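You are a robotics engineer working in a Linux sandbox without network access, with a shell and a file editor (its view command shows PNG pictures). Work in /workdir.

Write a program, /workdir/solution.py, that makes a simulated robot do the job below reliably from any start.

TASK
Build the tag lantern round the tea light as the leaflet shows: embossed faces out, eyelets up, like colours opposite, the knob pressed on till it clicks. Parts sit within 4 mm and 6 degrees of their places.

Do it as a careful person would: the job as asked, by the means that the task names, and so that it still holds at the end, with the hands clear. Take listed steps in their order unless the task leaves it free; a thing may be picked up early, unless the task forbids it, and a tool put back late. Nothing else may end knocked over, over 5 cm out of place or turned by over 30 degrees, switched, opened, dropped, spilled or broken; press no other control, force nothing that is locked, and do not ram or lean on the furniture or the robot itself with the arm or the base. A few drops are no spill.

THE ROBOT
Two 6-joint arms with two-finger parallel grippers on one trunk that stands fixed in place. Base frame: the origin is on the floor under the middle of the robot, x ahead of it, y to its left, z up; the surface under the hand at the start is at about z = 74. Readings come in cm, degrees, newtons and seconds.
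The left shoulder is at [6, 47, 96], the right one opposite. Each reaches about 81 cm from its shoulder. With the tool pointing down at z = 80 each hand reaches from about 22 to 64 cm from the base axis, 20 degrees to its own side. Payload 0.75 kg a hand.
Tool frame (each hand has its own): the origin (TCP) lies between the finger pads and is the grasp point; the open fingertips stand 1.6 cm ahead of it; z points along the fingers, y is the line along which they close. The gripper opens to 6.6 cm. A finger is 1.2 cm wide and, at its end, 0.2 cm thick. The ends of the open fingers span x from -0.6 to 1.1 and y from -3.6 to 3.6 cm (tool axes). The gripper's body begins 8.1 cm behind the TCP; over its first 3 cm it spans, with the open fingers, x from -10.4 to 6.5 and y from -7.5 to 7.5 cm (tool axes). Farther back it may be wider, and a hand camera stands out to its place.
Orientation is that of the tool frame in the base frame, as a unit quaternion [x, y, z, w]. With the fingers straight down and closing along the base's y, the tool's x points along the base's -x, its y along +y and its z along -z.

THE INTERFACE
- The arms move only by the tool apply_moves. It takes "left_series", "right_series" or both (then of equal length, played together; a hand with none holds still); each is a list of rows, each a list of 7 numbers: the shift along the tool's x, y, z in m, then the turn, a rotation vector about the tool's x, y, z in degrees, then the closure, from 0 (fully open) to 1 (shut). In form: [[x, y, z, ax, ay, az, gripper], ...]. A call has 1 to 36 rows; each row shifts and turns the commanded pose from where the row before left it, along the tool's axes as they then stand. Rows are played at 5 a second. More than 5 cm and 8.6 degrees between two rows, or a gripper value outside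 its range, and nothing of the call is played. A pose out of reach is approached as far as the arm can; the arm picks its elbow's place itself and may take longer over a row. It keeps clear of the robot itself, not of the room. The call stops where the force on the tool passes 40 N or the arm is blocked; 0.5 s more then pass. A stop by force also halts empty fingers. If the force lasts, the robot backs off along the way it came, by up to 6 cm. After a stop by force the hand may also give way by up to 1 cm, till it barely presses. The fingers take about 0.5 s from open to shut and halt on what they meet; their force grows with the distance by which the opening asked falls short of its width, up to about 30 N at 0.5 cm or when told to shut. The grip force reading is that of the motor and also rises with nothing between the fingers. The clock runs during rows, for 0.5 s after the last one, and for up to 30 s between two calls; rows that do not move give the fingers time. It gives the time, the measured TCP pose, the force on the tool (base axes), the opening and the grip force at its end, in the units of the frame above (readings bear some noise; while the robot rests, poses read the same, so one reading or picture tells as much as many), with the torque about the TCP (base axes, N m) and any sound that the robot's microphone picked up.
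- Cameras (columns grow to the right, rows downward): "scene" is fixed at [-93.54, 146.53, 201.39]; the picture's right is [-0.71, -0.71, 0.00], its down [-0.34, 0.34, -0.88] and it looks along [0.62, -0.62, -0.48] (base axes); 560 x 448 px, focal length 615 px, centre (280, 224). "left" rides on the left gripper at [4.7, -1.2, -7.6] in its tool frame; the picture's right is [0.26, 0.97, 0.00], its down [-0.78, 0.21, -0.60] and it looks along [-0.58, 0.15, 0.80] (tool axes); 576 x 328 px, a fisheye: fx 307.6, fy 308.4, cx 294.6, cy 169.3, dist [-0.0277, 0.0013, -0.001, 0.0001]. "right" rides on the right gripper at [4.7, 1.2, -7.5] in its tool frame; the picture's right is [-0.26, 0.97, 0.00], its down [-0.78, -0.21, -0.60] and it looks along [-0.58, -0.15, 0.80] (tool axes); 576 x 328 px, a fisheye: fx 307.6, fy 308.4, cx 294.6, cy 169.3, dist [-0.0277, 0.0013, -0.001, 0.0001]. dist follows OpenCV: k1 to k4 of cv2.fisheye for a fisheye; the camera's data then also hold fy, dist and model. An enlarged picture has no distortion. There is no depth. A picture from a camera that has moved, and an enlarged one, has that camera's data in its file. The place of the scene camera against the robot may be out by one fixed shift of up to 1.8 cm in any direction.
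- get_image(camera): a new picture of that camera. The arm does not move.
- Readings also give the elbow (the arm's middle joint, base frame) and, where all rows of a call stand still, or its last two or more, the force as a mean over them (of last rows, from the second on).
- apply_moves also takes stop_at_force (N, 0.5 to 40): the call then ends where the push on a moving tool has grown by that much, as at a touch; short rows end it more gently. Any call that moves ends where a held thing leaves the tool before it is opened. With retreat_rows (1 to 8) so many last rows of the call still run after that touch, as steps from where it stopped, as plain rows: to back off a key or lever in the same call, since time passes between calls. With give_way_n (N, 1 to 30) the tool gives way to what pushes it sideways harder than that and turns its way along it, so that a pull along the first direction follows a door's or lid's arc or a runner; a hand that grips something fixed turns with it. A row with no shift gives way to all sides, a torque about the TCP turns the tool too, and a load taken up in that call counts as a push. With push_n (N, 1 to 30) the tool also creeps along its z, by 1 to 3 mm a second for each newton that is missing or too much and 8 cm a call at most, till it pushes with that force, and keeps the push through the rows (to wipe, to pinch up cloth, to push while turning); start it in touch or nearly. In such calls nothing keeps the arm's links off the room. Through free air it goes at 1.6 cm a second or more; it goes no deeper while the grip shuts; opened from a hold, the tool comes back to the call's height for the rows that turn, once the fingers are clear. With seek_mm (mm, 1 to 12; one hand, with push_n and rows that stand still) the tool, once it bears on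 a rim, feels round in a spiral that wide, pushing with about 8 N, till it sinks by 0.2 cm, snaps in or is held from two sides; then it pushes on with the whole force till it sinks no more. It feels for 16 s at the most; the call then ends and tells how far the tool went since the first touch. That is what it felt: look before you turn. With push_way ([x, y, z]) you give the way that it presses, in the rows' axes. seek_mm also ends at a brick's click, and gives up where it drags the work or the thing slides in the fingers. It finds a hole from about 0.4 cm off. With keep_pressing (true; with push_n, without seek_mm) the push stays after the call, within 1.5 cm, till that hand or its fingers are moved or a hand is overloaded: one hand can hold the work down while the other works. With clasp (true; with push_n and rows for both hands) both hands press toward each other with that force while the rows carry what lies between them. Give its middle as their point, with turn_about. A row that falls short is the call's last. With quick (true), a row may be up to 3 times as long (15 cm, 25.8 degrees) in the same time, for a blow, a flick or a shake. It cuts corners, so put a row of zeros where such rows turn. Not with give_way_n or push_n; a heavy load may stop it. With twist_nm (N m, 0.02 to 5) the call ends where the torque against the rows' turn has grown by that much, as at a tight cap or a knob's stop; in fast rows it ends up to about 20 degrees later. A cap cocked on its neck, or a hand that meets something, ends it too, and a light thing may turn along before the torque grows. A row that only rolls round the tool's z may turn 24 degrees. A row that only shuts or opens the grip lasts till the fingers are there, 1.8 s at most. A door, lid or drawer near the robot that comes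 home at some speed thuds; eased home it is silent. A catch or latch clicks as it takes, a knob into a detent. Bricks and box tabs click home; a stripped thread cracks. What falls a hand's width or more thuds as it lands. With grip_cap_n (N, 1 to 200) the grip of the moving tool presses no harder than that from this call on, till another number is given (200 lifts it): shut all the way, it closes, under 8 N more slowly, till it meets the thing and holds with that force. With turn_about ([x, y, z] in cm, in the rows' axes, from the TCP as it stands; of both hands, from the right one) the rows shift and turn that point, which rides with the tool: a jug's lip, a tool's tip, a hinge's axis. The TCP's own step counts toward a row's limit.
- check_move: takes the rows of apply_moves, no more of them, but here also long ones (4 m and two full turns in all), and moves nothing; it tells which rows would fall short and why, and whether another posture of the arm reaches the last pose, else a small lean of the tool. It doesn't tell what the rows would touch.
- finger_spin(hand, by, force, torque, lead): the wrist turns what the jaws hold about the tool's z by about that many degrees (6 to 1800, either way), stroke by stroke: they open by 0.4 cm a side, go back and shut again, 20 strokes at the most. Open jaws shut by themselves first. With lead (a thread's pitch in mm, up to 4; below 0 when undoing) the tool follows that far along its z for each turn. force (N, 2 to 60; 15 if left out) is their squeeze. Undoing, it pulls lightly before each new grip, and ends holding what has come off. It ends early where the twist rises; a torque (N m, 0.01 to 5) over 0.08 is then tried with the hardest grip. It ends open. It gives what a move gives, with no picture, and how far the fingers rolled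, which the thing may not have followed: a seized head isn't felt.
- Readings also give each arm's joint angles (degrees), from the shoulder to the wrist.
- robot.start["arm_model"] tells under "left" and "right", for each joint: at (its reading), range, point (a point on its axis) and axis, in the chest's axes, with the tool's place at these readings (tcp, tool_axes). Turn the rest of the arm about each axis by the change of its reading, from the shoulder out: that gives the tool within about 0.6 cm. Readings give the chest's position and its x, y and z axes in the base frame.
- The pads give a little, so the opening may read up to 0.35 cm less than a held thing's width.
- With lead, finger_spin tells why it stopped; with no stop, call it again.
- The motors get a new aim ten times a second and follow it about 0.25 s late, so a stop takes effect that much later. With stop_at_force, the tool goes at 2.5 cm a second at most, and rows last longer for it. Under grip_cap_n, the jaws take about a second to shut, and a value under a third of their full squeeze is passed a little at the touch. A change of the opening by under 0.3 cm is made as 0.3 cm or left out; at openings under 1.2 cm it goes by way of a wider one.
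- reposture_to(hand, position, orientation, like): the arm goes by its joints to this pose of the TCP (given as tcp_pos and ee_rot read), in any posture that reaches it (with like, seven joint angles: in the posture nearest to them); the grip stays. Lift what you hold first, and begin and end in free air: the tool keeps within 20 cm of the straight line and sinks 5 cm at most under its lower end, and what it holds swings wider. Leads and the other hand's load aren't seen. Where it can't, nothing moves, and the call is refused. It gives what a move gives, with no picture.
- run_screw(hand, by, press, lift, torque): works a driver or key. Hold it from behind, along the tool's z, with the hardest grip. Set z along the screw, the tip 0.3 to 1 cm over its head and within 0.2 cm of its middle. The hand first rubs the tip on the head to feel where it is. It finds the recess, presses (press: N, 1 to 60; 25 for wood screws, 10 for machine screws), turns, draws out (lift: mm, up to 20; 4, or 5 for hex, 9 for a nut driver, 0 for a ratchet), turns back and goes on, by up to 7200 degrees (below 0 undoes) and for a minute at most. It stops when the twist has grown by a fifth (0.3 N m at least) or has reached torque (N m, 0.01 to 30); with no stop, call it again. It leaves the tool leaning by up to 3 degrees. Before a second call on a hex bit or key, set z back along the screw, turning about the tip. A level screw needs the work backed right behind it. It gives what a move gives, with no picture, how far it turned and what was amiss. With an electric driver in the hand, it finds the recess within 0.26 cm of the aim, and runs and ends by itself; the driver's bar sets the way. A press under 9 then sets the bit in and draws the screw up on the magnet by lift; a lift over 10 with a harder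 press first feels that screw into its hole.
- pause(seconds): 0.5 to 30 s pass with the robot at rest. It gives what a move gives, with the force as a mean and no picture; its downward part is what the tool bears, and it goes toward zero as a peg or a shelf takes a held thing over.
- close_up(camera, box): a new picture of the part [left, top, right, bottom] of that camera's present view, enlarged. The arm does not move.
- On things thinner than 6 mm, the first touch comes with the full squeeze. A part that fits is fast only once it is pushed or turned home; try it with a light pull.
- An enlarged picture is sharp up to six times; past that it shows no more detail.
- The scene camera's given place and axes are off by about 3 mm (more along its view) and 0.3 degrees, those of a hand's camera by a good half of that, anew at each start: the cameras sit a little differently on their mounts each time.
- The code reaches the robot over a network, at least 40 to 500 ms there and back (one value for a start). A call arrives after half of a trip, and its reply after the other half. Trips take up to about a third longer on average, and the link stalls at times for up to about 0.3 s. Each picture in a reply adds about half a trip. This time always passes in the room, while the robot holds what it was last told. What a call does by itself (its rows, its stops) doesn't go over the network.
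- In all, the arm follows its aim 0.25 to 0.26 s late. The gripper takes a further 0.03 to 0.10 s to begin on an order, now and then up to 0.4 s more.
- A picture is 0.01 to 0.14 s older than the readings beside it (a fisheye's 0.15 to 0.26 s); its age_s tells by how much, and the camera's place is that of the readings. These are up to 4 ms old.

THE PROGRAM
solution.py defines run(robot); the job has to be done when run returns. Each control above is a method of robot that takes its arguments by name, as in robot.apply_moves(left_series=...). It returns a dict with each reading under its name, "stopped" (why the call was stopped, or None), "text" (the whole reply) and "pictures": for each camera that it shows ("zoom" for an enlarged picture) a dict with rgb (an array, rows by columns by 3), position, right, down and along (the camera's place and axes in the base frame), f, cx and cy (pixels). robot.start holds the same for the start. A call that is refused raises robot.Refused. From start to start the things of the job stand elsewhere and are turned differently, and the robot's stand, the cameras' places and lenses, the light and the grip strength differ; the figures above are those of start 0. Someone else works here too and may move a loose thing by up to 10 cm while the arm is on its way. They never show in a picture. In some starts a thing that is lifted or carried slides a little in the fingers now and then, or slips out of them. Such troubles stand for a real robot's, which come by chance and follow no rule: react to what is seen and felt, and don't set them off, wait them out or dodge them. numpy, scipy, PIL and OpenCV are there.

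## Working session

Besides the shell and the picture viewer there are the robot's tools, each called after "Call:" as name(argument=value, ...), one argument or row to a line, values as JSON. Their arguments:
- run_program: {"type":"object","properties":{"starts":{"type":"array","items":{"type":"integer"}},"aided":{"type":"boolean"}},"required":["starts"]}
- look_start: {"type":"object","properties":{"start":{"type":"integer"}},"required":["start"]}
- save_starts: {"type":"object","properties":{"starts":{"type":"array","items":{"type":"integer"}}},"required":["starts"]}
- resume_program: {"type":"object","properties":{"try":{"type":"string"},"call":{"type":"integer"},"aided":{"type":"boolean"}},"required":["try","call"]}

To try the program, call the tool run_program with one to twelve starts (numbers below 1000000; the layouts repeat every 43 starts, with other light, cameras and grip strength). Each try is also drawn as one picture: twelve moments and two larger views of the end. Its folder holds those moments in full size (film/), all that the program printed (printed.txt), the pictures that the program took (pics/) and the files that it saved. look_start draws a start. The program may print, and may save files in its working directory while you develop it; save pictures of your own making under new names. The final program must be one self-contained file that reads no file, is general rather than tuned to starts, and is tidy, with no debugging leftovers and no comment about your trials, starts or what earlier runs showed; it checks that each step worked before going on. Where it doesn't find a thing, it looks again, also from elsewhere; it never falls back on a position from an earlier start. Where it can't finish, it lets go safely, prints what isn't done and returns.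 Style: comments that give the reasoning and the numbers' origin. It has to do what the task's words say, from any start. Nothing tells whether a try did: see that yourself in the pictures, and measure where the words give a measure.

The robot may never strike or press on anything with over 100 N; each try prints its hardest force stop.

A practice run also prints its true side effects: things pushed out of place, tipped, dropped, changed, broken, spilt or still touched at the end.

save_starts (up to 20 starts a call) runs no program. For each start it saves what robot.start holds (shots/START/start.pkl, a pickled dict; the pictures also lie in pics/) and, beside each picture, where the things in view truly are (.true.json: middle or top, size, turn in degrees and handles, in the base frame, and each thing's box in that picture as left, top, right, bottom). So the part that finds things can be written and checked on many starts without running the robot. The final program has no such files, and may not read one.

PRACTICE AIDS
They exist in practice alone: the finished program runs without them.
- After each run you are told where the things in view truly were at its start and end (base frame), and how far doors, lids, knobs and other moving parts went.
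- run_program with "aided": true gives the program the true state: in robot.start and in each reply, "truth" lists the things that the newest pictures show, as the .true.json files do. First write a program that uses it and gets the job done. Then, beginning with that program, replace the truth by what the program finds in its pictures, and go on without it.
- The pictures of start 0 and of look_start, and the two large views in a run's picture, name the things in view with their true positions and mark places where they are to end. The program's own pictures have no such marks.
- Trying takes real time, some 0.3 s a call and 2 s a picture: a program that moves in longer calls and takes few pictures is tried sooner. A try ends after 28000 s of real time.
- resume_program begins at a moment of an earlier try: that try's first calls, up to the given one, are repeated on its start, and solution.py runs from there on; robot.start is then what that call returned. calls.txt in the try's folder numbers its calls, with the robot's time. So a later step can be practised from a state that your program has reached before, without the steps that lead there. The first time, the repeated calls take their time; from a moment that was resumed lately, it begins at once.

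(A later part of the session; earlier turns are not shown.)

```bash
cd /workdir; cat src/p50_cell.py src/p55_survey.py
```

```text
# ======================================================================================
# The cell: both arms among the things, free paths, and looking.
# ======================================================================================

def strain(joints):
    """0 for an easy posture; about 1 for a stretched elbow or a straight or twisted wrist."""
    return (ramp(joints[2], 50, 24) ** 2 + ramp(joints[4], 35, 14) ** 2 + ramp(joints[4], 105, 122) ** 2
            + 0.5 * (joints[3] / 90) ** 2 + (joints[5] / 165) ** 4)


class Cell:
    def __init__(self, robot):
        self.link = Link(robot)
        self.left, self.right = Arm(self.link, "left"), Arm(self.link, "right")
        table, stand = ((15, 100), (-75, 75), (60, TABLE_Z)), ((-25, 20), (-65, 65), (60, 86))
        wall = (-25, 100), (-75, -62), (60, 140)
        self.furniture = [Body(np.eye(4), make_blocks(box)) for box in (table, stand, wall)]
        self.things = []

    def other(self, arm):
        return self.right if arm is self.left else self.left

    def obstacles(self, arm, ignore=()):
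        """All that this arm must keep clear of, as (shape, pose)."""
        standing = [body for body in self.furniture + self.things if body not in ignore and not (
            body.rides_on(self.left.hand) or body.rides_on(self.right.hand))]
        return [(body.shape, body.world) for body in standing]

    def room(self, mine, obstacles, enough=0.0):
        """The least gap between two sets of (shape, pose); it stops short once under `enough`."""
        least = 6.0
        for shape, T in mine:
            for other, U in obstacles:
                least = min(least, gap_between(shape, T, other, U))
                if least < enough:
                    return least
        return least

    def choose(self, arm, options, obstacles, margin=0.2):
        """The best of several plans, each (cost, [(tool pose, opening), ...], *whatever is to be returned).

        Strained postures and narrow gaps add to the cost."""
        postures, gaps, ranked = {}, {}, []
        for cost, stations, *rest in options:
            keys = [((np.round(T, 3) + 0.0).tobytes(), opening) for T, opening in stations]
            for key, (T, _) in zip(keys, stations):
                if key not in postures:
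                    postures[key] = arm.posture(T)
                if postures[key] is None:
                    break
            else:
                ranked.append((cost + max(strain(postures[key]) for key in keys), keys, stations, rest))
        best, best_cost = None, np.inf
        for cost, keys, stations, rest in sorted(ranked, key=lambda plan: plan[0]):
            if cost >= best_cost:
                break
            for key, (T, opening) in zip(keys, stations):
                if key not in gaps:
                    gaps[key] = self.room([(make_hand(opening), T), arm.bodies(postures[key])[1]], obstacles, margin)
                if gaps[key] < margin:
                    break
            else:
                cost += sum(0.6 * ramp(gaps[key], margin + 1.0, margin) ** 2 for key in keys)
                if cost < best_cost:
                    best, best_cost = rest, cost
        return best

    def travel(self, arm, T, margin=1.5):
        """Goes to a pose by the joints, over whatever stands between."""
        arm.seen_error = np.eye(4)
        first, last = arm.joints(), arm.posture(T)
        last = None if last is None else arm.solve(T, last)
        if last is None:
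            raise Trouble(f"the {arm.side} arm can't reach {np.round(T[:3, 3])}")
        obstacles = self.obstacles(arm) + self.other(arm).bodies()
        ends = [(arm.pose(joints)[:3, 3], self.room(arm.bodies(joints), obstacles, -9) - 0.15) for joints in (first, last)]

        if ends[1][1] < -0.3:
            raise Trouble(f"there is no room for the {arm.side} hand at {np.round(T[:3, 3])}")

        def is_free(a, b):
            path = pace([a, b])
            for joints in path[len(path) // 2:] + path[:len(path) // 2]:
                mine = arm.bodies(joints)
                if is_easy(a) and is_easy(b) and not is_easy(joints):
                    return False
                # Within 5 cm of either end the gap may be as narrow as it is there.
                need = min(margin, *(gap + 0.3 * max(0, np.linalg.norm(mine[0][1][:3, 3] - at) - 5) for at, gap in ends))
                if self.room(mine, obstacles, need) < need:
                    return False
            return True

        if is_free(first, last):
            return arm.follow(pace([first, last]))
        # Routes grow from both ends until two of them meet: first up, then back along the fingers, then anyhow.
        routes, random = ([[first]], [[last]]), np.random.default_rng(0)
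        for attempt in range(240):
            own, others = routes[attempt % 2], routes[1 - attempt % 2]
            stage = attempt // 2
            route = own[-1] if stage < 6 else own[random.integers(len(own))]
            here = arm.pose(route[-1])
            step = -5 * here[:3, 2] if stage % 2 else 6 * UP
            if stage >= 6:
                step, here = step + random.normal(size=3) * 5, here @ pose(R=turn(random.normal(size=3) * 12))
            via = arm.solve(shifted(here, step), route[-1])
            if via is not None and is_easy(via) and is_free(route[-1], via):
                own.append(route + [via])
                for far in others[::-1][:4]:
                    if is_free(via, far[-1]):
                        route = own[-1] + far[::-1]
                        return arm.follow(pace(route[::-1] if attempt % 2 else route))
        raise Trouble(f"the {arm.side} arm has no free way to {np.round(T[:3, 3])}")

    def picture(self, arm, points=None, pad=0.6):
        """An enlarged picture of these points and `pad` cm round them, or the camera's whole view."""
        blockers = [arm.hand, self.other(arm).hand] + self.things
        if points is None or not len(points):
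            picture = self.link.call("get_image", camera=arm.side)["pictures"][arm.side]
            gain = white_balance(picture["rgb"], arm.gain)
            arm.gain = 0.7 * arm.gain + 0.3 * gain  # exposure changes with the view; enlarged pictures get the mean
            return View(picture, arm.camera, blockers, gain)
        local = apply(inverse(arm.camera.world), points)
        pixels = project(arm.lens, local)
        pad *= arm.lens["f"] / np.linalg.norm(local, axis=1).min()
        low, high = np.maximum(pixels.min(0) - pad, 0), np.minimum(pixels.max(0) + pad, HAND_PICTURE)
        half = np.minimum(max(48, (high - low).max() / 2), HAND_PICTURE / 2)  # 96 pixels make a sixfold zoom
        middle = np.clip((low + high) / 2, half, HAND_PICTURE - half)
        box = [int(value) for value in (*(middle - half), *(middle + half))]
        return View(self.link.call("close_up", camera=arm.side, box=box)["pictures"]["zoom"], arm.camera, blockers, arm.gain)

    def viewpoint(self, arm, points, distance, slant, azimuth=None, extra=(), sight=None):
        """A free pose from which the camera sees the points, from about `distance` cm away,
        `slant` degrees off the vertical and, if given, looking toward one of the `azimuth` directions.

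        `extra` lists further obstacles; `sight` what may hide the points, if not the obstacles."""
        middle = points.mean(0)
        obstacles = self.obstacles(arm) + self.other(arm).bodies() + list(extra)
        radial = bearing(middle - arm.shoulder)
        ranked = []
        for toward, lean, roll, up, far in itertools.product(
                range(-75, 76, 15), (0, 15, 30, 45, 60), (0, -45, 45, -90, 90), (15, 3), (1, 1.2, 1.45, 1.75)):
            T = tool((0, 0, 0), radial + toward, lean, roll)
            way = T[:3, :3] @ arm.mount[:3, :3] @ [0, -np.sin(up * RAD), np.cos(up * RAD)]
            cost = ((np.arccos(-way[2]) / RAD - slant) / 15) ** 2 + 3 * (far - 1) + abs(roll) / 300 + 0.2 * (up < 10)
            if azimuth is not None:
                cost += (np.abs(wrap(bearing(way) - np.array(azimuth))).min() / 20) ** 2
            if cost < 6:
                eye = middle - way * distance * far
                T[:3, 3] = eye - T[:3, :3] @ arm.mount[:3, 3]
                joints = arm.posture(T)
                if joints is not None:
                    ranked.append((cost + strain(joints), joints, T, eye))
        best, best_cost = None, np.inf
        for cost, joints, T, eye in sorted(ranked, key=lambda option: option[0]):
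            if cost >= best_cost:
                break
            mine = arm.bodies(joints)
            cost += 8 * (1 - in_sight(eye, points, (obstacles if sight is None else sight) + mine).mean())
            if cost < best_cost and self.room(mine, obstacles, 2.5) >= 2.5:
                best, best_cost = T, cost
        if best is None:
            raise Trouble(f"the {arm.side} hand finds no place to look from")
        return best


def pace(route):
    """Joint angles along a route, one set for a row; each leg starts and ends gently."""
    path = []
    for a, b in zip(route, route[1:]):
        # About 3 cm or 7 degrees of the tool's motion make the longest step.
        length = np.abs((b - a) / [3, 3, 4, 7, 7, 7]).max()
        count = int(1.4 * length) + 2 if length > 0 else 0
        path += [a + (b - a) * (1 - np.cos(np.pi * k / count)) / 2 for k in range(1, count + 1)]
    return path or [route[-1]]


HAND_PICTURE = np.array([576, 328])


# ======================================================================================
# The survey: the arms' offsets, and where the parts lie.
# ======================================================================================

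GRID_STEP = 0.5
GRID = np.stack(np.meshgrid(np.arange(24, 68, GRID_STEP), np.arange(-62, 54, GRID_STEP), indexing="ij"), -1)


def patches(views, test, width, heights, known=()):
    """A map of the table: how much each place looks like a patch of that colour and width."""
    total, count = np.zeros((2, GRID[..., 0].size))
    for view, z in itertools.product(views, heights):
        points = np.c_[GRID.reshape(-1, 2), np.full(len(total), z)]
        seen = view.sees(points, known)
        if seen.any():
            total[seen] += test(view.colours(view.project(points[seen])))
            count[seen] += 1
    share = (total / (count + 0.3 * len(heights))).reshape(GRID.shape[:2])
    inner, outer = (cv2.blur(share, (2 * int(size / GRID_STEP / 2) + 1,) * 2) for size in (0.8 * width, width + 5))
    return inner - outer


def peaks(score, count, least=0.1):
    """The best places on a map, 4 cm or more apart."""
    score, found = score.copy(), []
    while len(found) < count and score.max() > least:
        found.append(GRID[np.unravel_index(score.argmax(), score.shape)])
        score[np.linalg.norm(GRID - found[-1], axis=-1) < 4] = 0
    return found


def board_pose(score, places):
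    """The pose of a board that puts all its places on high spots of a map."""
    best = -np.inf, None
    for yaw in range(-30, 31, 2):
        steps = np.round(np.array(places) @ turn([0, 0, yaw])[:2, :2].T / GRID_STEP).astype(int)
        total = sum(np.roll(np.sqrt(score.clip(0)), -step, (0, 1)) for step in steps)
        if total.max() > best[0]:
            best = total.max(), upright([*GRID[np.unravel_index(total.argmax(), total.shape)], BOARD_Z], yaw)
    return best[1]


def axis_turns(tilts, apart):
    """Turns that tilt the z axis by these angles, in directions about `apart` degrees from each other."""
    return [turn(tilt * heading(way)) for tilt in tilts
            for way in np.linspace(0, 360, max(1, round(360 * np.sin(tilt * RAD) / apart)), endpoint=False)]


# How a loose part shows from afar (colour, width, height), and how it may lie: the height of its
# origin over the ground and the doubt of that, the turns to try and the doubt of the tilt round each.
Look = collections.namedtuple("Look", "test width height origin depth turns tilt")
QUARTER = [turn([0, 0, yaw]) for yaw in range(0, 90, 15)]
LOOKS = {FOOT: Look(is_dark_wood, 10, 76.0, FOOT_HEIGHT, 1.2, QUARTER, 3),
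         FRAME: Look(is_dark_wood, 9, 76.3, 0.7, 0.6, QUARTER, 6),
         ROOF: Look(is_red_copper, 8, 76.5, 1.3, 0.6, QUARTER, 7),
         TEA_LIGHT: Look(is_cream, 3.8, 76.0, 0.2, 0.4, axis_turns((0, 20), 20), 7),
         KNOB: Look(is_jet, 2, 75.6, 1.05, 0.25, axis_turns(range(0, 181, 30), 30), 10)}
ENOUGH_SUPPORT = 0.55


class Survey(Cell):
    def __init__(self, robot):
        super().__init__(robot)
        self.foot, self.tea_light = Body(np.eye(4), FOOT, name="foot"), Body(np.eye(4), TEA_LIGHT, name="tea light")
        self.frame, self.roof = Body(np.eye(4), FRAME, name="frame"), Body(np.eye(4), ROOF, name="roof")
        self.knob = Body(np.eye(4), KNOB, name="knob")
        self.posts, self.tags = [], []

    def survey(self):
        # Until the parts are known, the hands keep above all that may stand on the table.
        unknown = Body(np.eye(4), make_blocks(((25, 70), (-55, 45), (70, 90)), ((63, 90), (-30, 30), (70, 102))))
        self.furniture.append(unknown)
        self.find_mount(self.left)
        self.find_mount(self.right)
        self.calibrate()
        left, right = self.overlook(self.left), self.overlook(self.right)
        self.posts = self.find_board(self.left, left, POST_BOARD, POST_PLACES, {POST: is_jet})
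        self.tags = self.find_board(self.right, right, TAG_BOARD, TAG_PLACES, {PINK_TAG: is_pink, TEAL_TAG: is_teal})
        # The leaflet's nearest end stands 15 cm or more behind the tag board's middle, and it leans
        # back by 29 degrees. The table begins 20 cm before that middle.
        x = self.tags[0].parent.at[0]
        leaflet = np.vstack([box_corners((x + front, x + 45), (-60, 30), (z,)) for front, z in ((15, 74), (29.5, 101))])
        self.furniture.append(Body(np.eye(4), Shape().solid(leaflet, edges=False)))
        self.furniture.remove(unknown)
        self.table_front = x - 19
        self.find(self.left, self.frame, left)
        self.find(self.left, self.tea_light, left)
        self.find(self.right, self.roof, right)

    def park(self, arm):
        side = np.sign(arm.shoulder[1])
        self.travel(arm, tool([32, 40 * side, 105], -20 * side))

    def find_mount(self, arm):
        """A hand's camera may sit 6 mm off its given place, which is more than some grips are deep.
        Its own fingertips show by how much; if their background is poor, it looks again elsewhere."""
        fingers = Body(np.eye(4), make_fingertips(arm.reading("opening")))
        for _ in range(2):
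            view = self.picture(arm)
            view.blockers, view.camera = [], Body(arm.mount, doubt=(0.15, 0.15, 0.3, 0.17, 0.17, 0.17))
            if Fit([view], [fingers], [view.camera]).run().support()[0] > 0.7:
                arm.mount = view.camera.T
                return arm.refresh()
            self.park(arm)

    def calibrate(self):
        """Each joint truly stands some degrees off its reading. Both hands look at the foot from
        three sides; the offsets are those under which it is one foot, lying flat on the table."""
        for _ in range(3):
            sightings = []
            for arm in (self.left, self.right):
                arm.offsets, arm.doubt = np.zeros(6), RAW_DOUBT
            for arm in (self.left, self.right):
                self.park(self.other(arm))
                for slant, swing in ((35, 0), (50, 25), (40, -25)):
                    self.sight_foot(arm, slant, swing, bool(sightings))
                    sightings.append((arm, arm.joints(), inverse(self.foot.T) @ arm.hand.world))
                    misfit = self.solve_offsets(sightings)
            # If the foot was moved meanwhile, the sightings don't agree.
            if misfit < 4:
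                self.left.doubt = self.right.doubt = HAND_DOUBT
                self.things.append(self.foot)
                return
        raise Trouble("the arms' offsets could not be measured")

    def sight_foot(self, arm, slant, swing, known):
        """Lays the foot on a picture, with the hand taken to be where it is believed."""
        spots = [self.foot.at] * known + [np.array([x, y, 76.0]) for x, y in ((46, -3), (42, 8), (42, -14), (55, -3))]
        for spot in spots:
            points = spot + square_stack((6, 0))
            self.travel(arm, self.viewpoint(arm, points, 30, slant, [bearing(spot - arm.shoulder) + swing], sight=[]), 3)
            look = LOOKS[FOOT]
            score = patches([self.overview(arm)], look.test, look.width, [look.height])
            for place in peaks(score * (np.abs(GRID[..., 1]) < 22), 2):
                if self.examine(arm, self.foot, place)[0] > ENOUGH_SUPPORT:
                    return
        raise Lost(self.foot)

    def solve_offsets(self, sightings):
        """Fits the offsets and the foot's place; returns the largest misfit, in units of the usual one."""
        def foot_at(x):
            return upright([x[12], x[13], TABLE_Z + FOOT_HEIGHT], x[14])

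        def misfits(x):
            found = []
            for arm, joints, from_foot in sightings:
                hand = arm.kinematics.forward(joints + (x[:6] if arm is self.left else x[6:12]))
                quarter = 90 * np.round((yaw_of(hand @ inverse(from_foot)) - x[14]) / 90)
                found.append(difference(hand, foot_at(x) @ upright((0, 0, 0), quarter) @ from_foot))
            return np.r_[(np.array(found) / [0.2, 0.2, 0.3, 0.3, 0.3, 0.3]).ravel(), x[:12] / 4]

        fit = least_squares(misfits, np.r_[self.left.offsets, self.right.offsets, self.foot.at[:2], yaw_of(self.foot.T)])
        self.left.offsets, self.right.offsets, self.foot.T = fit.x[:6], fit.x[6:12], foot_at(fit.x)
        return np.abs(fit.fun).max()

    def overview(self, arm):
        """The camera's whole view; the hands count as a little larger than they are, lest they pass for parts."""
        view = self.picture(arm)
        own = Body(arm.hand.T, make_hand(round(arm.reading("opening"), 1), 0.3))
        view.blockers = [own] + [Body(T, shape) for shape, T in self.other(arm).bodies()]
        return view

    def overlook(self, arm, again=0):
        """Three views of the arm's half of the table; each time `again`, from other places."""
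        side, views = np.sign(arm.shoulder[1]), []
        self.park(self.other(arm))
        for y, swing in ((13, 0), (27, 0), (41, -15)) if again % 2 == 0 else ((8, -25), (22, 20), (46, -30)):
            x = 34 + 6 * again
            self.travel(arm, tool((x, y * side, 101), swing * side, -12 + 8 * again * (abs(y) < 15)), 3)
            views.append(self.overview(arm))
        return views

    def find_board(self, arm, views, shape, places, kinds):
        """Finds a board by the four parts that stand on it, and returns those."""
        for again in range(1, 4):
            maps = {kind: patches(views, test, 2, (78, 80.5, 83)) for kind, test in kinds.items()}
            board = Body(board_pose(sum(maps.values()), places), shape, doubt=(0.7, 0.7, 0.02, 0.05, 0.05, 3), name="board")
            parts = []
            for x, y in places:
                near = np.linalg.norm(GRID - apply(board.T, [x, y, 0])[:2], axis=-1) < 1.5
                kind = max(maps, key=lambda kind: maps[kind][near].sum())
                parts.append(Body(upright((x, y, 0), 180), kind, board, name="post" if kind is POST else "tag"))
            self.things += [board] + parts
            points = np.vstack([apply(part.world, part.shape.corners) for part in parts])
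            self.park(self.other(arm))
            self.travel(arm, self.viewpoint(arm, points, 34, 45, [yaw_of(board.T)], sight=[]), 3)
            fit = Fit([self.picture(arm, points, 2)], parts, [board]).search().run()
            if min(fit.support(part)[0] for part in parts) > 0.25:
                return parts
            del self.things[-5:]
            views = self.overlook(arm, again % 3)
        raise Trouble(f"the {parts[0].name}s are nowhere to be seen")

    def ground(self, place):
        """The height of the table or board at a place."""
        boards = [body for body in self.things if body.name == "board"]
        on_board = any(np.abs(apply(inverse(board.T), [*place[:2], 0])[:2]).max() < 13 for board in boards)
        return BOARD_Z if on_board else TABLE_Z

    def examine(self, arm, part, place):
        """Lays a part, turned every way it may lie, on an enlarged picture of a place."""
        look = LOOKS[part.shape]
        half = 0.6 * look.width
        view = self.picture(arm, np.r_[place, look.height] + square_stack((half, -1), (half, 2)), 1.5)
        part.parent = None
        return self.try_turns([view], part, [*place, self.ground(place) + look.origin]), view

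    def try_turns(self, views, part, at):
        look, tries = LOOKS[part.shape], []
        part.doubt = np.array([0.7, 0.7, look.depth, look.tilt, look.tilt, 6])
        for R in look.turns:
            part.T = pose(at, R)
            share, count = Fit(views, [part], [part]).search().search(0.4).polish((5, 3)).support()
            tries.append((share * ramp(count, 10, 40), part.T))
        share, part.T = max(tries, key=lambda tried: tried[0])
        return share

    def find(self, arm, part, views=None):
        """Finds a loose part: first its colour from afar, then its edges from two sides."""
        if part.name in ("post", "tag") and self.look_again(arm, part):
            return self.things.append(part)
        if part.shape not in LOOKS:
            raise Trouble(f"the {part.name} no longer stands, and can't be picked up lying flat")
        look = LOOKS[part.shape]
        for again in range(3):
            views = views if views and not again else self.overlook(arm, again)
            score = patches(views, look.test, look.width, [look.height], self.things)
            if part is not self.foot:
                score[np.linalg.norm(GRID - self.foot.at[:2], axis=-1) < 6] = 0
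            for place in peaks(score, 3):
                if self.inspect(arm, part, place):
                    self.things.append(part)
                    return
        raise Trouble(f"the {part.name} is nowhere to be seen")

    def look_again(self, arm, part):
        """Whether a part shows, from some two sides, about where it was thought to stand."""
        points, believed = outline(part), part.T
        sight = [(body.shape, body.world) for body in self.things]
        self.park(self.other(arm))
        for swings in ((40, -40), (10, -65), (65, -10)):
            views = []
            for azimuth in bearing(part.at - arm.shoulder) + np.array(swings):
                self.travel(arm, self.viewpoint(arm, points, 28, 50, [azimuth], [(part.shape, part.world)], sight))
                views.append(self.picture(arm, points, 1.5))
            part.doubt = np.array([0.7, 0.7, 0.7, 3, 3, 4])
            Fit(views, [part], [part]).run()
            fit = Fit(views, [part], [part] + [view.camera.parent for view in views]).search(0.3).polish()
            if fit.support()[0] > 0.8 * ENOUGH_SUPPORT:
                return True
            part.T = believed
        return False

    def inspect(self, arm, part, place):
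        look = LOOKS[part.shape]
        points = np.r_[place, look.height] + square_stack((0.4 * look.width, 0))
        radial = bearing(points[0] - arm.shoulder)
        sight = [(body.shape, body.world) for body in self.things if body is not part]
        self.park(self.other(arm))
        # The part may reach 7 cm above the table, and so may others that are yet to be found.
        low = [(make_blocks(((20, 70), (-62, 50), (70, 81))), np.eye(4))]
        distance = 15 + look.width
        self.travel(arm, self.viewpoint(arm, points, distance, 35, [radial + 25], low, sight), 3)
        share, first = self.examine(arm, part, place)
        if share < 0.8 * ENOUGH_SUPPORT:
            return False
        self.travel(arm, self.viewpoint(arm, points, distance, 55, [radial - 25], low, sight), 3)
        second = self.picture(arm, apply(part.world, part.shape.corners), 1.5)
        Fit([second], [part], [arm.hand]).search(1.5).search(0.4)
        self.try_turns([first, second], part, part.at)
        fit = Fit([first, second], [part], [part, first.camera.parent, arm.hand]).search(0.3).polish()
        return fit.support()[0] > ENOUGH_SUPPORT
```

```bash
cd /workdir; cat src/p60_job.py
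```

```text
# ======================================================================================
# Grips and seats. A grip is the tool's pose in the part's frame.
# ======================================================================================

def tips(at, toward, lean, roll=0.0):
    """The tool's pose with the middle between the fingers' ends at a point."""
    return tool(at, toward, lean, roll) @ pose([-np.mean(FINGER_END[0]), 0, -FINGER_END[2]])


def low_tips(at, toward, lean):
    """The same with the fingers' lower corners at that point's height."""
    return tips(at + np.ptp(FINGER_END[0]) / 2 * np.sin(lean * RAD) * UP, toward, lean)


def foot_grips():
    """One finger in the recess, the other against a side or, if need be, a corner."""
    for side, lean, way in itertools.product(range(0, 360, 45), (0, 15, 30, 40), (90, -90)):
        outside = 5.0 if side % 90 == 0 else 7.0
        middle = heading(side) * (outside + 1.9) / 2 - (RECESS_DEPTH - 0.05) * UP
        yield (lean / 40) ** 2 + (side % 90 > 0), low_tips(middle, side + way, lean), outside - 1.9


def tea_light_grips():
    for toward, lean in itertools.product(range(0, 360, 20), (0, 15, 30, 45)):
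        yield abs(lean - 15) / 40, low_tips(1.05 * UP, toward, lean), 3.8


def post_grips():
    """The more the hand leans, the lower it must grip for its camera to see the post's lower end."""
    for toward, (lean, height) in itertools.product(range(0, 360, 90), ((10, 8.5), (20, 6.2), (30, 4.7), (40, 3.7))):
        yield abs(lean - 20) / 40, tool(height * UP, toward, lean), 1.6


def tag_grips():
    """By the faces, near the top, so that the fingers end between the posts."""
    for toward, lean, roll in itertools.product((90, -90), (0, 10, 20, 30), (0, 180)):
        if lean or not roll:
            yield lean / 30, tips((TAG_HEIGHT - 2.3) * UP + heading(toward) * lean / 40, toward, lean, roll), 0.2


def frame_grips():
    """Across one of the four bars."""
    for side, lean, way in itertools.product(range(0, 360, 90), (0, 15, 30, 40), (90, -90)):
        middle = 3.35 * heading(side) + heading(side + way) * lean / 60 + 0.25 * UP
        yield abs(lean - 15) / 50, low_tips(middle, side + way, lean), 2.3


def roof_grips():
    """By the cupola."""
    for toward, lean in itertools.product(range(0, 360, 90), (0, 10, 20, 30, 40)):
        yield lean / 50, low_tips(2.2 * UP, toward, lean), 2.85


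def knob_grips(leans=(0, 10, 20, 30)):
    """Across the ball, square to its axis; the fingers end 0.5 cm past its middle."""
    for toward, lean in itertools.product(range(0, 360, 30), leans):
        yield abs(wrap(lean, 180)) / 30, tips(0.2 * UP, toward, lean) @ pose([0, 0, 0.5]), 2.0


def resting(shape, R, spot):
    """The pose of a shape that is turned by R and lies on the ground with its middle over a spot."""
    middle, corners = R @ (shape.low + shape.high) / 2, shape.corners @ R.T
    return pose(spot - np.r_[middle[:2], corners[:, 2].min()], R)


def any_lean(grips, leans):
    """Grips at any of these leans, all at the same cost."""
    return lambda: ((0, *rest) for _, *rest in grips(leans))


# For laying a part down anew: its grips, and the tilts at which it may be let go, with their costs.
TURNING = {KNOB: (any_lean(knob_grips, range(-170, 181, 10)), {0: 0, 10: 0.5, 90: 5, 100: 5.5}),
           POST: (post_grips, {0: 0}), TEA_LIGHT: (tea_light_grips, {0: 0}),
           FRAME: (frame_grips, {0: 0}), ROOF: (roof_grips, {0: 0})}


def entering(seat, low, height, inset=0.0, tilt=0.0):
    """A part's pose on the way to its seat. Its point `low` is `height` above its place and drawn
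    `inset` toward the middle, and the part is tilted so that this point goes in first."""
    outward = np.sign(low) * [1, 1, 0]
    return seat @ pose(low - inset * outward + height * UP, turn(np.cross(UP, outward) * tilt)) @ pose(-low)


def spun(T, step):
    return [T @ upright((0, 0, 0), yaw) for yaw in range(0, 360, step)]


def in_view(arm, points):
    local = apply(inverse(arm.camera.world), points)
    pixels = project(arm.lens, local)
    return points[(local[:, 2] > 1) & ((pixels > 6) & (pixels < HAND_PICTURE - 6)).all(1)]


def outline(*bodies):
    return np.vstack([apply(body.world, body.shape.dots) for body in bodies])


def open_for(width):
    """Fingers that come at a part leave it 0.9 cm on either side."""
    return round(min(width + 1.8, 6.5), 1)


def stand_off(part, grip, opening):
    """How far behind a grip the open fingers are well clear of the part, though 1 cm out."""
    hand = make_hand(opening)
    return next((back for back in (6, 8, 10) if gap_between(hand, grip @ pose([0, 0, -back]), part.shape, np.eye(4)) > 1.6), 11)


# ======================================================================================
# Handling: taking a part, measuring it over its seat, letting go.
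# ======================================================================================

class Hands(Survey):
    def __init__(self, robot):
        super().__init__(robot)
        self.built, self.seats = [self.foot], {}
        self.worker = self.right  # the arm that last reached for something

    @property
    def landmarks(self):
        """What gives the lantern's place best: tags mirror their surroundings, and hide the tea light."""
        return [body for body in self.built if body.shape in (FOOT, POST, FRAME, ROOF)]

    def plan(self, arm, part, grips, seats, rise, without=()):
        """The grip, its width and the seat that suit best, or None. `seats` gives (cost, pose)
        pairs for a grip, and the part must come from `rise` above its seat."""
        obstacles = self.obstacles(arm, [part, *without])

        def options():
            for cost, grip, width in [(0, inverse(arm.pads.T @ part.T), arm.reading("opening"))] if arm.held else grips:
                T, opening, shut = part.world @ grip, open_for(width), round(width, 1)
                taking = [] if arm.held else [(T, opening), (shifted(T, 4 * UP), shut),
                                              (T @ pose([0, 0, -stand_off(part, grip, opening)]), opening)]
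                if taking and (T[2, 2] > -0.3 or not self.choose(arm, [(0, taking, True)], obstacles)):
                    continue
                for more, seat in seats(grip):
                    T, loose = seat @ grip, round(min(width + 1.2, 6.5), 1)
                    if T[2, 2] < -0.3:
                        leaving = [(T, loose), (T @ pose([0, 0, -5]), loose), (shifted(T, rise * UP), shut)]
                        yield cost + more, taking + leaving, grip, width, seat

        return self.choose(arm, options(), obstacles)

    def take(self, arm, part, grip, width):
        """Comes at a part along the fingers, looking twice on the way, and shuts them on it."""
        self.worker = arm
        arm.grip(open_for(width))
        far = stand_off(part, grip, open_for(width))
        # A tag hardly shows edge-on, so the first look at it is from before its face.
        aside = 4.0 * part.world[:3, 0] * (part.name == "tag")
        self.travel(arm, shifted(part.world @ grip @ pose([0, 0, -far]), aside))
        on_board = part.parent is not None and part.parent.name == "board"
        views, free = [], [part, part.parent] if on_board else [part]
        part.doubt = np.array([0.05, 0.05, 0.02, 0.7, 0.7, 1.5] if on_board else [0.3, 0.3, 0.15, 2, 2, 3])
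        for way, enough in (((far, far - 3.5), 0.35), ((0,), 0.2)):
            for view in views:  # so short a move is read to about 0.5 mm, which joins the views
                view.camera.parent.attach(arm.hand)
                view.camera.parent.doubt = np.array([0.05, 0.05, 0.05, 0.2, 0.2, 0.2])
            views.append(self.picture(arm, in_view(arm, outline(part)), 1.2))
            fit = Fit(views, [part], free + [view.camera.parent for view in views])
            fit.run() if len(views) == 1 else fit.search(0.3).polish()
            if Fit(views[-1:], [part], free).support()[0] < enough:
                raise Lost(part)
            arm.correct(arm.hand.T)
            arm.line(*[part.world @ grip @ pose([0, 0, -back]) for back in way])
        arm.settle(part.world @ grip, 0.1)
        if not width - 0.5 < arm.grip(0) < width + 0.35:
            raise Lost(part)
        arm.hold(part, grip)

    def lift(self, arm):
        """Straight up, until the part is clear of its holder, in which it may rub."""
        part, obstacles = arm.held, self.obstacles(arm)
        rise = next((up for up in range(3, 14) if self.room([(part.shape, shifted(part.world, up * UP))], obstacles) > 0.5), 4)
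        arm.line(shifted(arm.pose(), rise * UP), step=0.8, free=False)
        arm.line(shifted(arm.pose(), UP))

    def let_go(self, arm):
        arm.release()
        arm.grip(min(arm.reading("opening") + 1.3, 6.5))
        arm.line(arm.pose() @ pose([0, 0, -5]), step=1.0)

    def back_off(self, arm):
        """Out of whatever the hand was doing: upward with what it holds, else back along the open fingers."""
        if not arm.held:
            arm.grip(min(arm.reading("opening") + 1.5, 6.5))
        for _ in range(5):
            T = shifted(arm.pose(), 3 * UP) if arm.held else arm.pose() @ pose([0, 0, -4])
            if self.room(arm.bodies(), self.obstacles(arm)) > 2 or arm.posture(T) is None:
                return
            arm.line(T, step=0.8, free=False)

    def spare_spots(self, arm, part, radius, shun):
        """Flat and free places to lay a part down, near it and at the arm's easiest reach. A hand
        needs 13 cm to work round the lantern, and round whatever else is to be shunned."""
        disc = Shape().solid(round_stack((radius + 1, 0.3), (radius + 1, 3), sides=12), edges=False)
        obstacles, spots = self.obstacles(arm, [part]), []
        for x, y in itertools.product(np.arange(self.table_front + radius + 4, 60, 3), range(-47, 44, 3)):
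            heights = {self.ground(point) for point in circle(radius + 1, 0, (x, y), 8)}
            spot = np.array([x, y, max(heights)])
            if len(heights) == 1 and self.room([(disc, pose(spot))], obstacles, 0.1) > 0.1:
                crowding = sum(max(0, 13 + radius + 4 * (body is self.foot) - np.linalg.norm((spot - body.at)[:2]))
                               for body in (self.foot, *shun))
                reach = abs(np.linalg.norm((spot - arm.shoulder)[:2]) - 42)
                spots.append((np.linalg.norm(spot - part.at) / 3 + reach + 3 * crowding, spot))
        return [spot for _, spot in sorted(spots, key=lambda rated: rated[0])[:8]]

    def lay_anew(self, user, part, shun=()):
        """Lays a part where and how the arm that is to use it takes it more easily: upright if it will
        stand so, else lying with its lower end away from the shoulder, since a hand leans best that way."""
        if part.name == "tag":
            return self.regrip_tag(user, part)
        grips, tilts = TURNING[part.shape]
        if part.shape is KNOB and not user.held:  # it is round, so any grip whose closing line is level will do
            part.T = pose(part.at, turn([0, 0, bearing(part.T[:3, 2])]) @ turn([0, tilt_of(part.T), 0]))
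        size = part.shape.high - part.shape.low
        spots = {tilt: self.spare_spots(user, part, np.linalg.norm(size if tilt else size[:2]) / 2, shun) for tilt in tilts}

        def seats(grip):
            level = turn([0, 0, 90 - bearing(grip[:3, 1])])
            for (tilt, cost), yaw, way in itertools.product(tilts.items(), range(0, 360, 30), (1, -1)):
                R = turn([0, 0, yaw]) @ turn([0, way * tilt, 0]) @ level
                for rank, spot in enumerate(spots[tilt] if tilt or way > 0 else []):
                    astray = abs(wrap(bearing(-R[:, 2]) - bearing(spot - user.shoulder))) * (tilt > 45)
                    yield cost + astray / 20 + rank / 20, resting(part.shape, R, spot)

        for arm in [user] if user.held else [user, self.other(user)]:
            plan = self.plan(arm, part, grips(), seats, 3)
            if plan:
                break
        else:
            raise Trouble(f"no grip on the {part.name} is free and within reach")
        grip, width, seat = plan
        self.park(self.other(arm))
        if not arm.held:
            self.take(arm, part, grip, width)
            self.lift(arm)
        self.set_down(arm, seat)
        self.let_go(arm)
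        if tilt_of(seat) < 1:
            part.T = upright([*part.at[:2], seat[2, 3]], yaw_of(part.T))
        elif not self.inspect(arm, part, part.middle[:2]):
            raise Lost(part)

    def regrip_tag(self, arm, tag):
        """A tag won't stand alone. If the grip on it is awkward it is set on its edge, where it leans on
        the loosened fingers while they turn upright along it, and shut again."""
        if not arm.held:
            raise Trouble("no grip on the tag is free and within reach")
        old = inverse(arm.pads.T @ tag.T)
        new = min((grip for cost, grip, _ in tag_grips() if cost == 0), key=lambda grip: np.linalg.norm(grip - old))
        seats = [(rank / 20, upright(spot, yaw)) for rank, spot in enumerate(self.spare_spots(arm, tag, 4, []))
                 for yaw in range(0, 360, 20)]
        plans = [(cost, [(shifted(seat @ grip, up * UP), 1.2) for grip in (old, new) for up in (0, 3)], seat) for cost, seat in seats]
        seat, = self.choose(arm, plans, self.obstacles(arm)) or [None]
        if seat is None:
            raise Trouble("there is no place to take the tag anew")
        self.set_down(arm, seat)
        arm.release()
        arm.grip(0.7)
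        arm.line(seat @ new, step=0.4)
        if arm.grip(0) < 0.05:
            raise Lost(tag)
        arm.hold(tag, new)
        arm.line(shifted(arm.pose(), 3 * UP))

    def set_down(self, arm, seat):
        """Brings the held part to rest on the ground; the last 2.5 mm are the arm's doubt of its height."""
        self.travel(arm, arm.carrying(shifted(seat, 3 * UP)))
        arm.line(arm.carrying(shifted(seat, 0.4 * UP)), step=0.6)
        arm.line(arm.carrying(shifted(seat, -0.25 * UP)), step=0.25, free=False)

    def put_down(self, arm):
        """Sets a held part down just as it is held, on a free spot if there's a way to one."""
        part = arm.held
        if part is None:
            return
        for spot in self.spare_spots(arm, part, np.linalg.norm(part.shape.high - part.shape.low) / 2, []):
            with contextlib.suppress(Trouble):
                if arm.held:
                    self.set_down(arm, resting(part.shape, part.world[:3, :3], spot))
                break
        self.let_go(arm)

    def pictures(self, arm, focus):
        """Two enlarged pictures: the focus with what surrounds it, and the focus alone."""
        wide = outline(*self.built, *[arm.held for arm in (self.left, self.right) if arm.held])
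        wide = np.vstack([focus, wide[np.linalg.norm(wide - focus.mean(0), axis=1) < 9]])
        return [self.picture(arm, points) for points in (in_view(arm, wide), in_view(arm, focus)) if len(points) > 1]

    def watch(self, arm, focus, slant, azimuths, stations, clear):
        """Sends the other hand to look at the focus, out of the way of this one's `stations`."""
        other = self.other(arm)
        extra = [body for T in stations for body in arm.bodies(arm.reach(T))]
        sight = [(body.shape, body.world) for body in self.things if body not in clear] + arm.bodies()[:2]
        self.travel(other, self.viewpoint(other, focus, 20, slant, azimuths, extra, sight))

    def side_views(self, other, focus):
        """Pictures by the watching hand, laid on the lantern, which a touch may have shifted a little."""
        views, foot = self.pictures(other, focus), self.foot
        foot.doubt = np.array([0.3, 0.3, 0, 0, 0, 1.2])
        free = [foot, other.hand] + [body for body in (self.frame, self.roof) if body in self.built]
        start, tries = [body.T for body in free], []
        for scale in (1.3, 3, 0.7, 5):
            Fit(views, self.landmarks, free[:2]).search(scale).run()
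            tries.append((Fit(views, self.landmarks, free).polish().support()[0], [body.T for body in free]))
            put(free, start)
            if tries[-1][0] > 0.65:
                break
        share, poses = max(tries, key=lambda tried: tried[0])
        if share < 0.45:
            raise Lost(foot)
        put(free, poses)
        other.correct(other.hand.T)
        return views

    def measure(self, arm, base, focus, pushed=False):
        """Finds the held part against the `base` that is to take it, in the pictures of both hands.

        Posts stand all but straight, unless the part may have `pushed` them aside."""
        held, other, loose = arm.held, self.other(arm), [body for body in base if body is not self.foot]
        put(self.seats, self.seats.values())
        side, own = self.side_views(other, focus), self.pictures(arm, focus)
        views, both = own + side, self.landmarks + [held]
        start = arm.hand.T, arm.pads.T
        for scale in (1, 3):  # the wider search is for a part that has slid in the fingers
            arm.hand.T, arm.pads.T = start
            Fit(own, [held], [arm.pads]).search(scale).search(0.3).polish()
            Fit(views, both, [arm.hand]).search(1.6).search(0.4)
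            Fit(views, [held], [arm.pads]).search(0.7 * scale).polish()
            for body in loose:
                if pushed or body.shape is not POST:
                    Fit(views, [body], [body]).search(3 if pushed else 2).search(1).polish()
            fit = Fit(views, both, [arm.pads, arm.hand, other.hand] + loose).polish((6, 4, 3, 3))
            if fit.support(held)[0] > 0.45:
                arm.correct(arm.hand.T)
                return fit
        arm.hand.T, arm.pads.T = start
        raise Lost(held)

    def find_in_hand(self, arm):
        """The held part has swung in the fingers. The other hand looks at it from the side, and
        every pivot about the line on which they close is tried."""
        part, other = arm.held, self.other(arm)
        middle = np.array([0.3, 0, 0.8])  # of the pads
        pivots = [pose(middle, turn([0, angle, 0])) @ pose(-middle) for angle in range(-60, 61, 10)]
        points = np.vstack([apply(arm.pose() @ pivot @ part.T, part.shape.dots) for pivot in pivots[3:10:3]])[::5]
        sight = [(body.shape, body.world) for body in self.things if body is not part]
        azimuths = bearing(arm.pose()[:3, 1]) + np.array([20, -20, 160, -160])
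        self.travel(other, self.viewpoint(other, points, 26, 65, azimuths, sight=sight))
        views = [self.picture(hand, in_view(hand, points), 1.5) for hand in (arm, other)]
        start, tries = other.hand.T, []
        for pivot in pivots:
            arm.pads.T, other.hand.T = pivot, start
            share, count = Fit(views, [part], [arm.pads, other.hand]).search(2.5).run().support()
            tries.append((share * ramp(count, 20, 80), arm.pads.T))
        arm.pads.T, other.hand.T = max(tries, key=lambda tried: tried[0])[1], start

    def line_up(self, arm, goal, points, within):
        """Hovers 3 mm over a pose of the held part, so that a dip of the shoulder alone would bring
        its `points` there `within` so many cm along its x and y. Elbow and wrist stick and then jump
        by 1 or 2 mm: it takes some tries, and while the part goes in they had better rest."""
        grip, middle = arm.pads.T @ arm.held.T, points.mean(0)
        z, point = apply(goal, middle)[2], apply(grip, middle)
        aim = arm.dipped(arm.reach(arm.carrying(goal)), point, z + 0.3)
        rested = False
        for attempt in range(24):
            joints = arm.joints()
            miss = apply(inverse(goal) @ arm.pose(arm.dipped(joints, point, z)) @ grip, points) - points
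            high_enough = 0.1 < apply(arm.pose(), point)[2] - z < 0.6
            good = high_enough and (np.abs(miss[:, :2]) < np.add(within, 0.003 * attempt)).all()
            if good and rested:
                break
            rested = good
            arm.follow([joints if good else np.r_[aim[0], joints[1], aim[2:]] if high_enough else aim])

    def dip(self, arm, depth):
        """Lowers the held part by the shoulder alone."""
        point = (arm.pads.T @ arm.held.T)[:3, 3]
        joints = arm.joints()
        arm.follow([arm.dipped(joints, point, arm.held.at[2] - depth * part) for part in (0.25, 0.5, 0.75, 1)], free=False)
```

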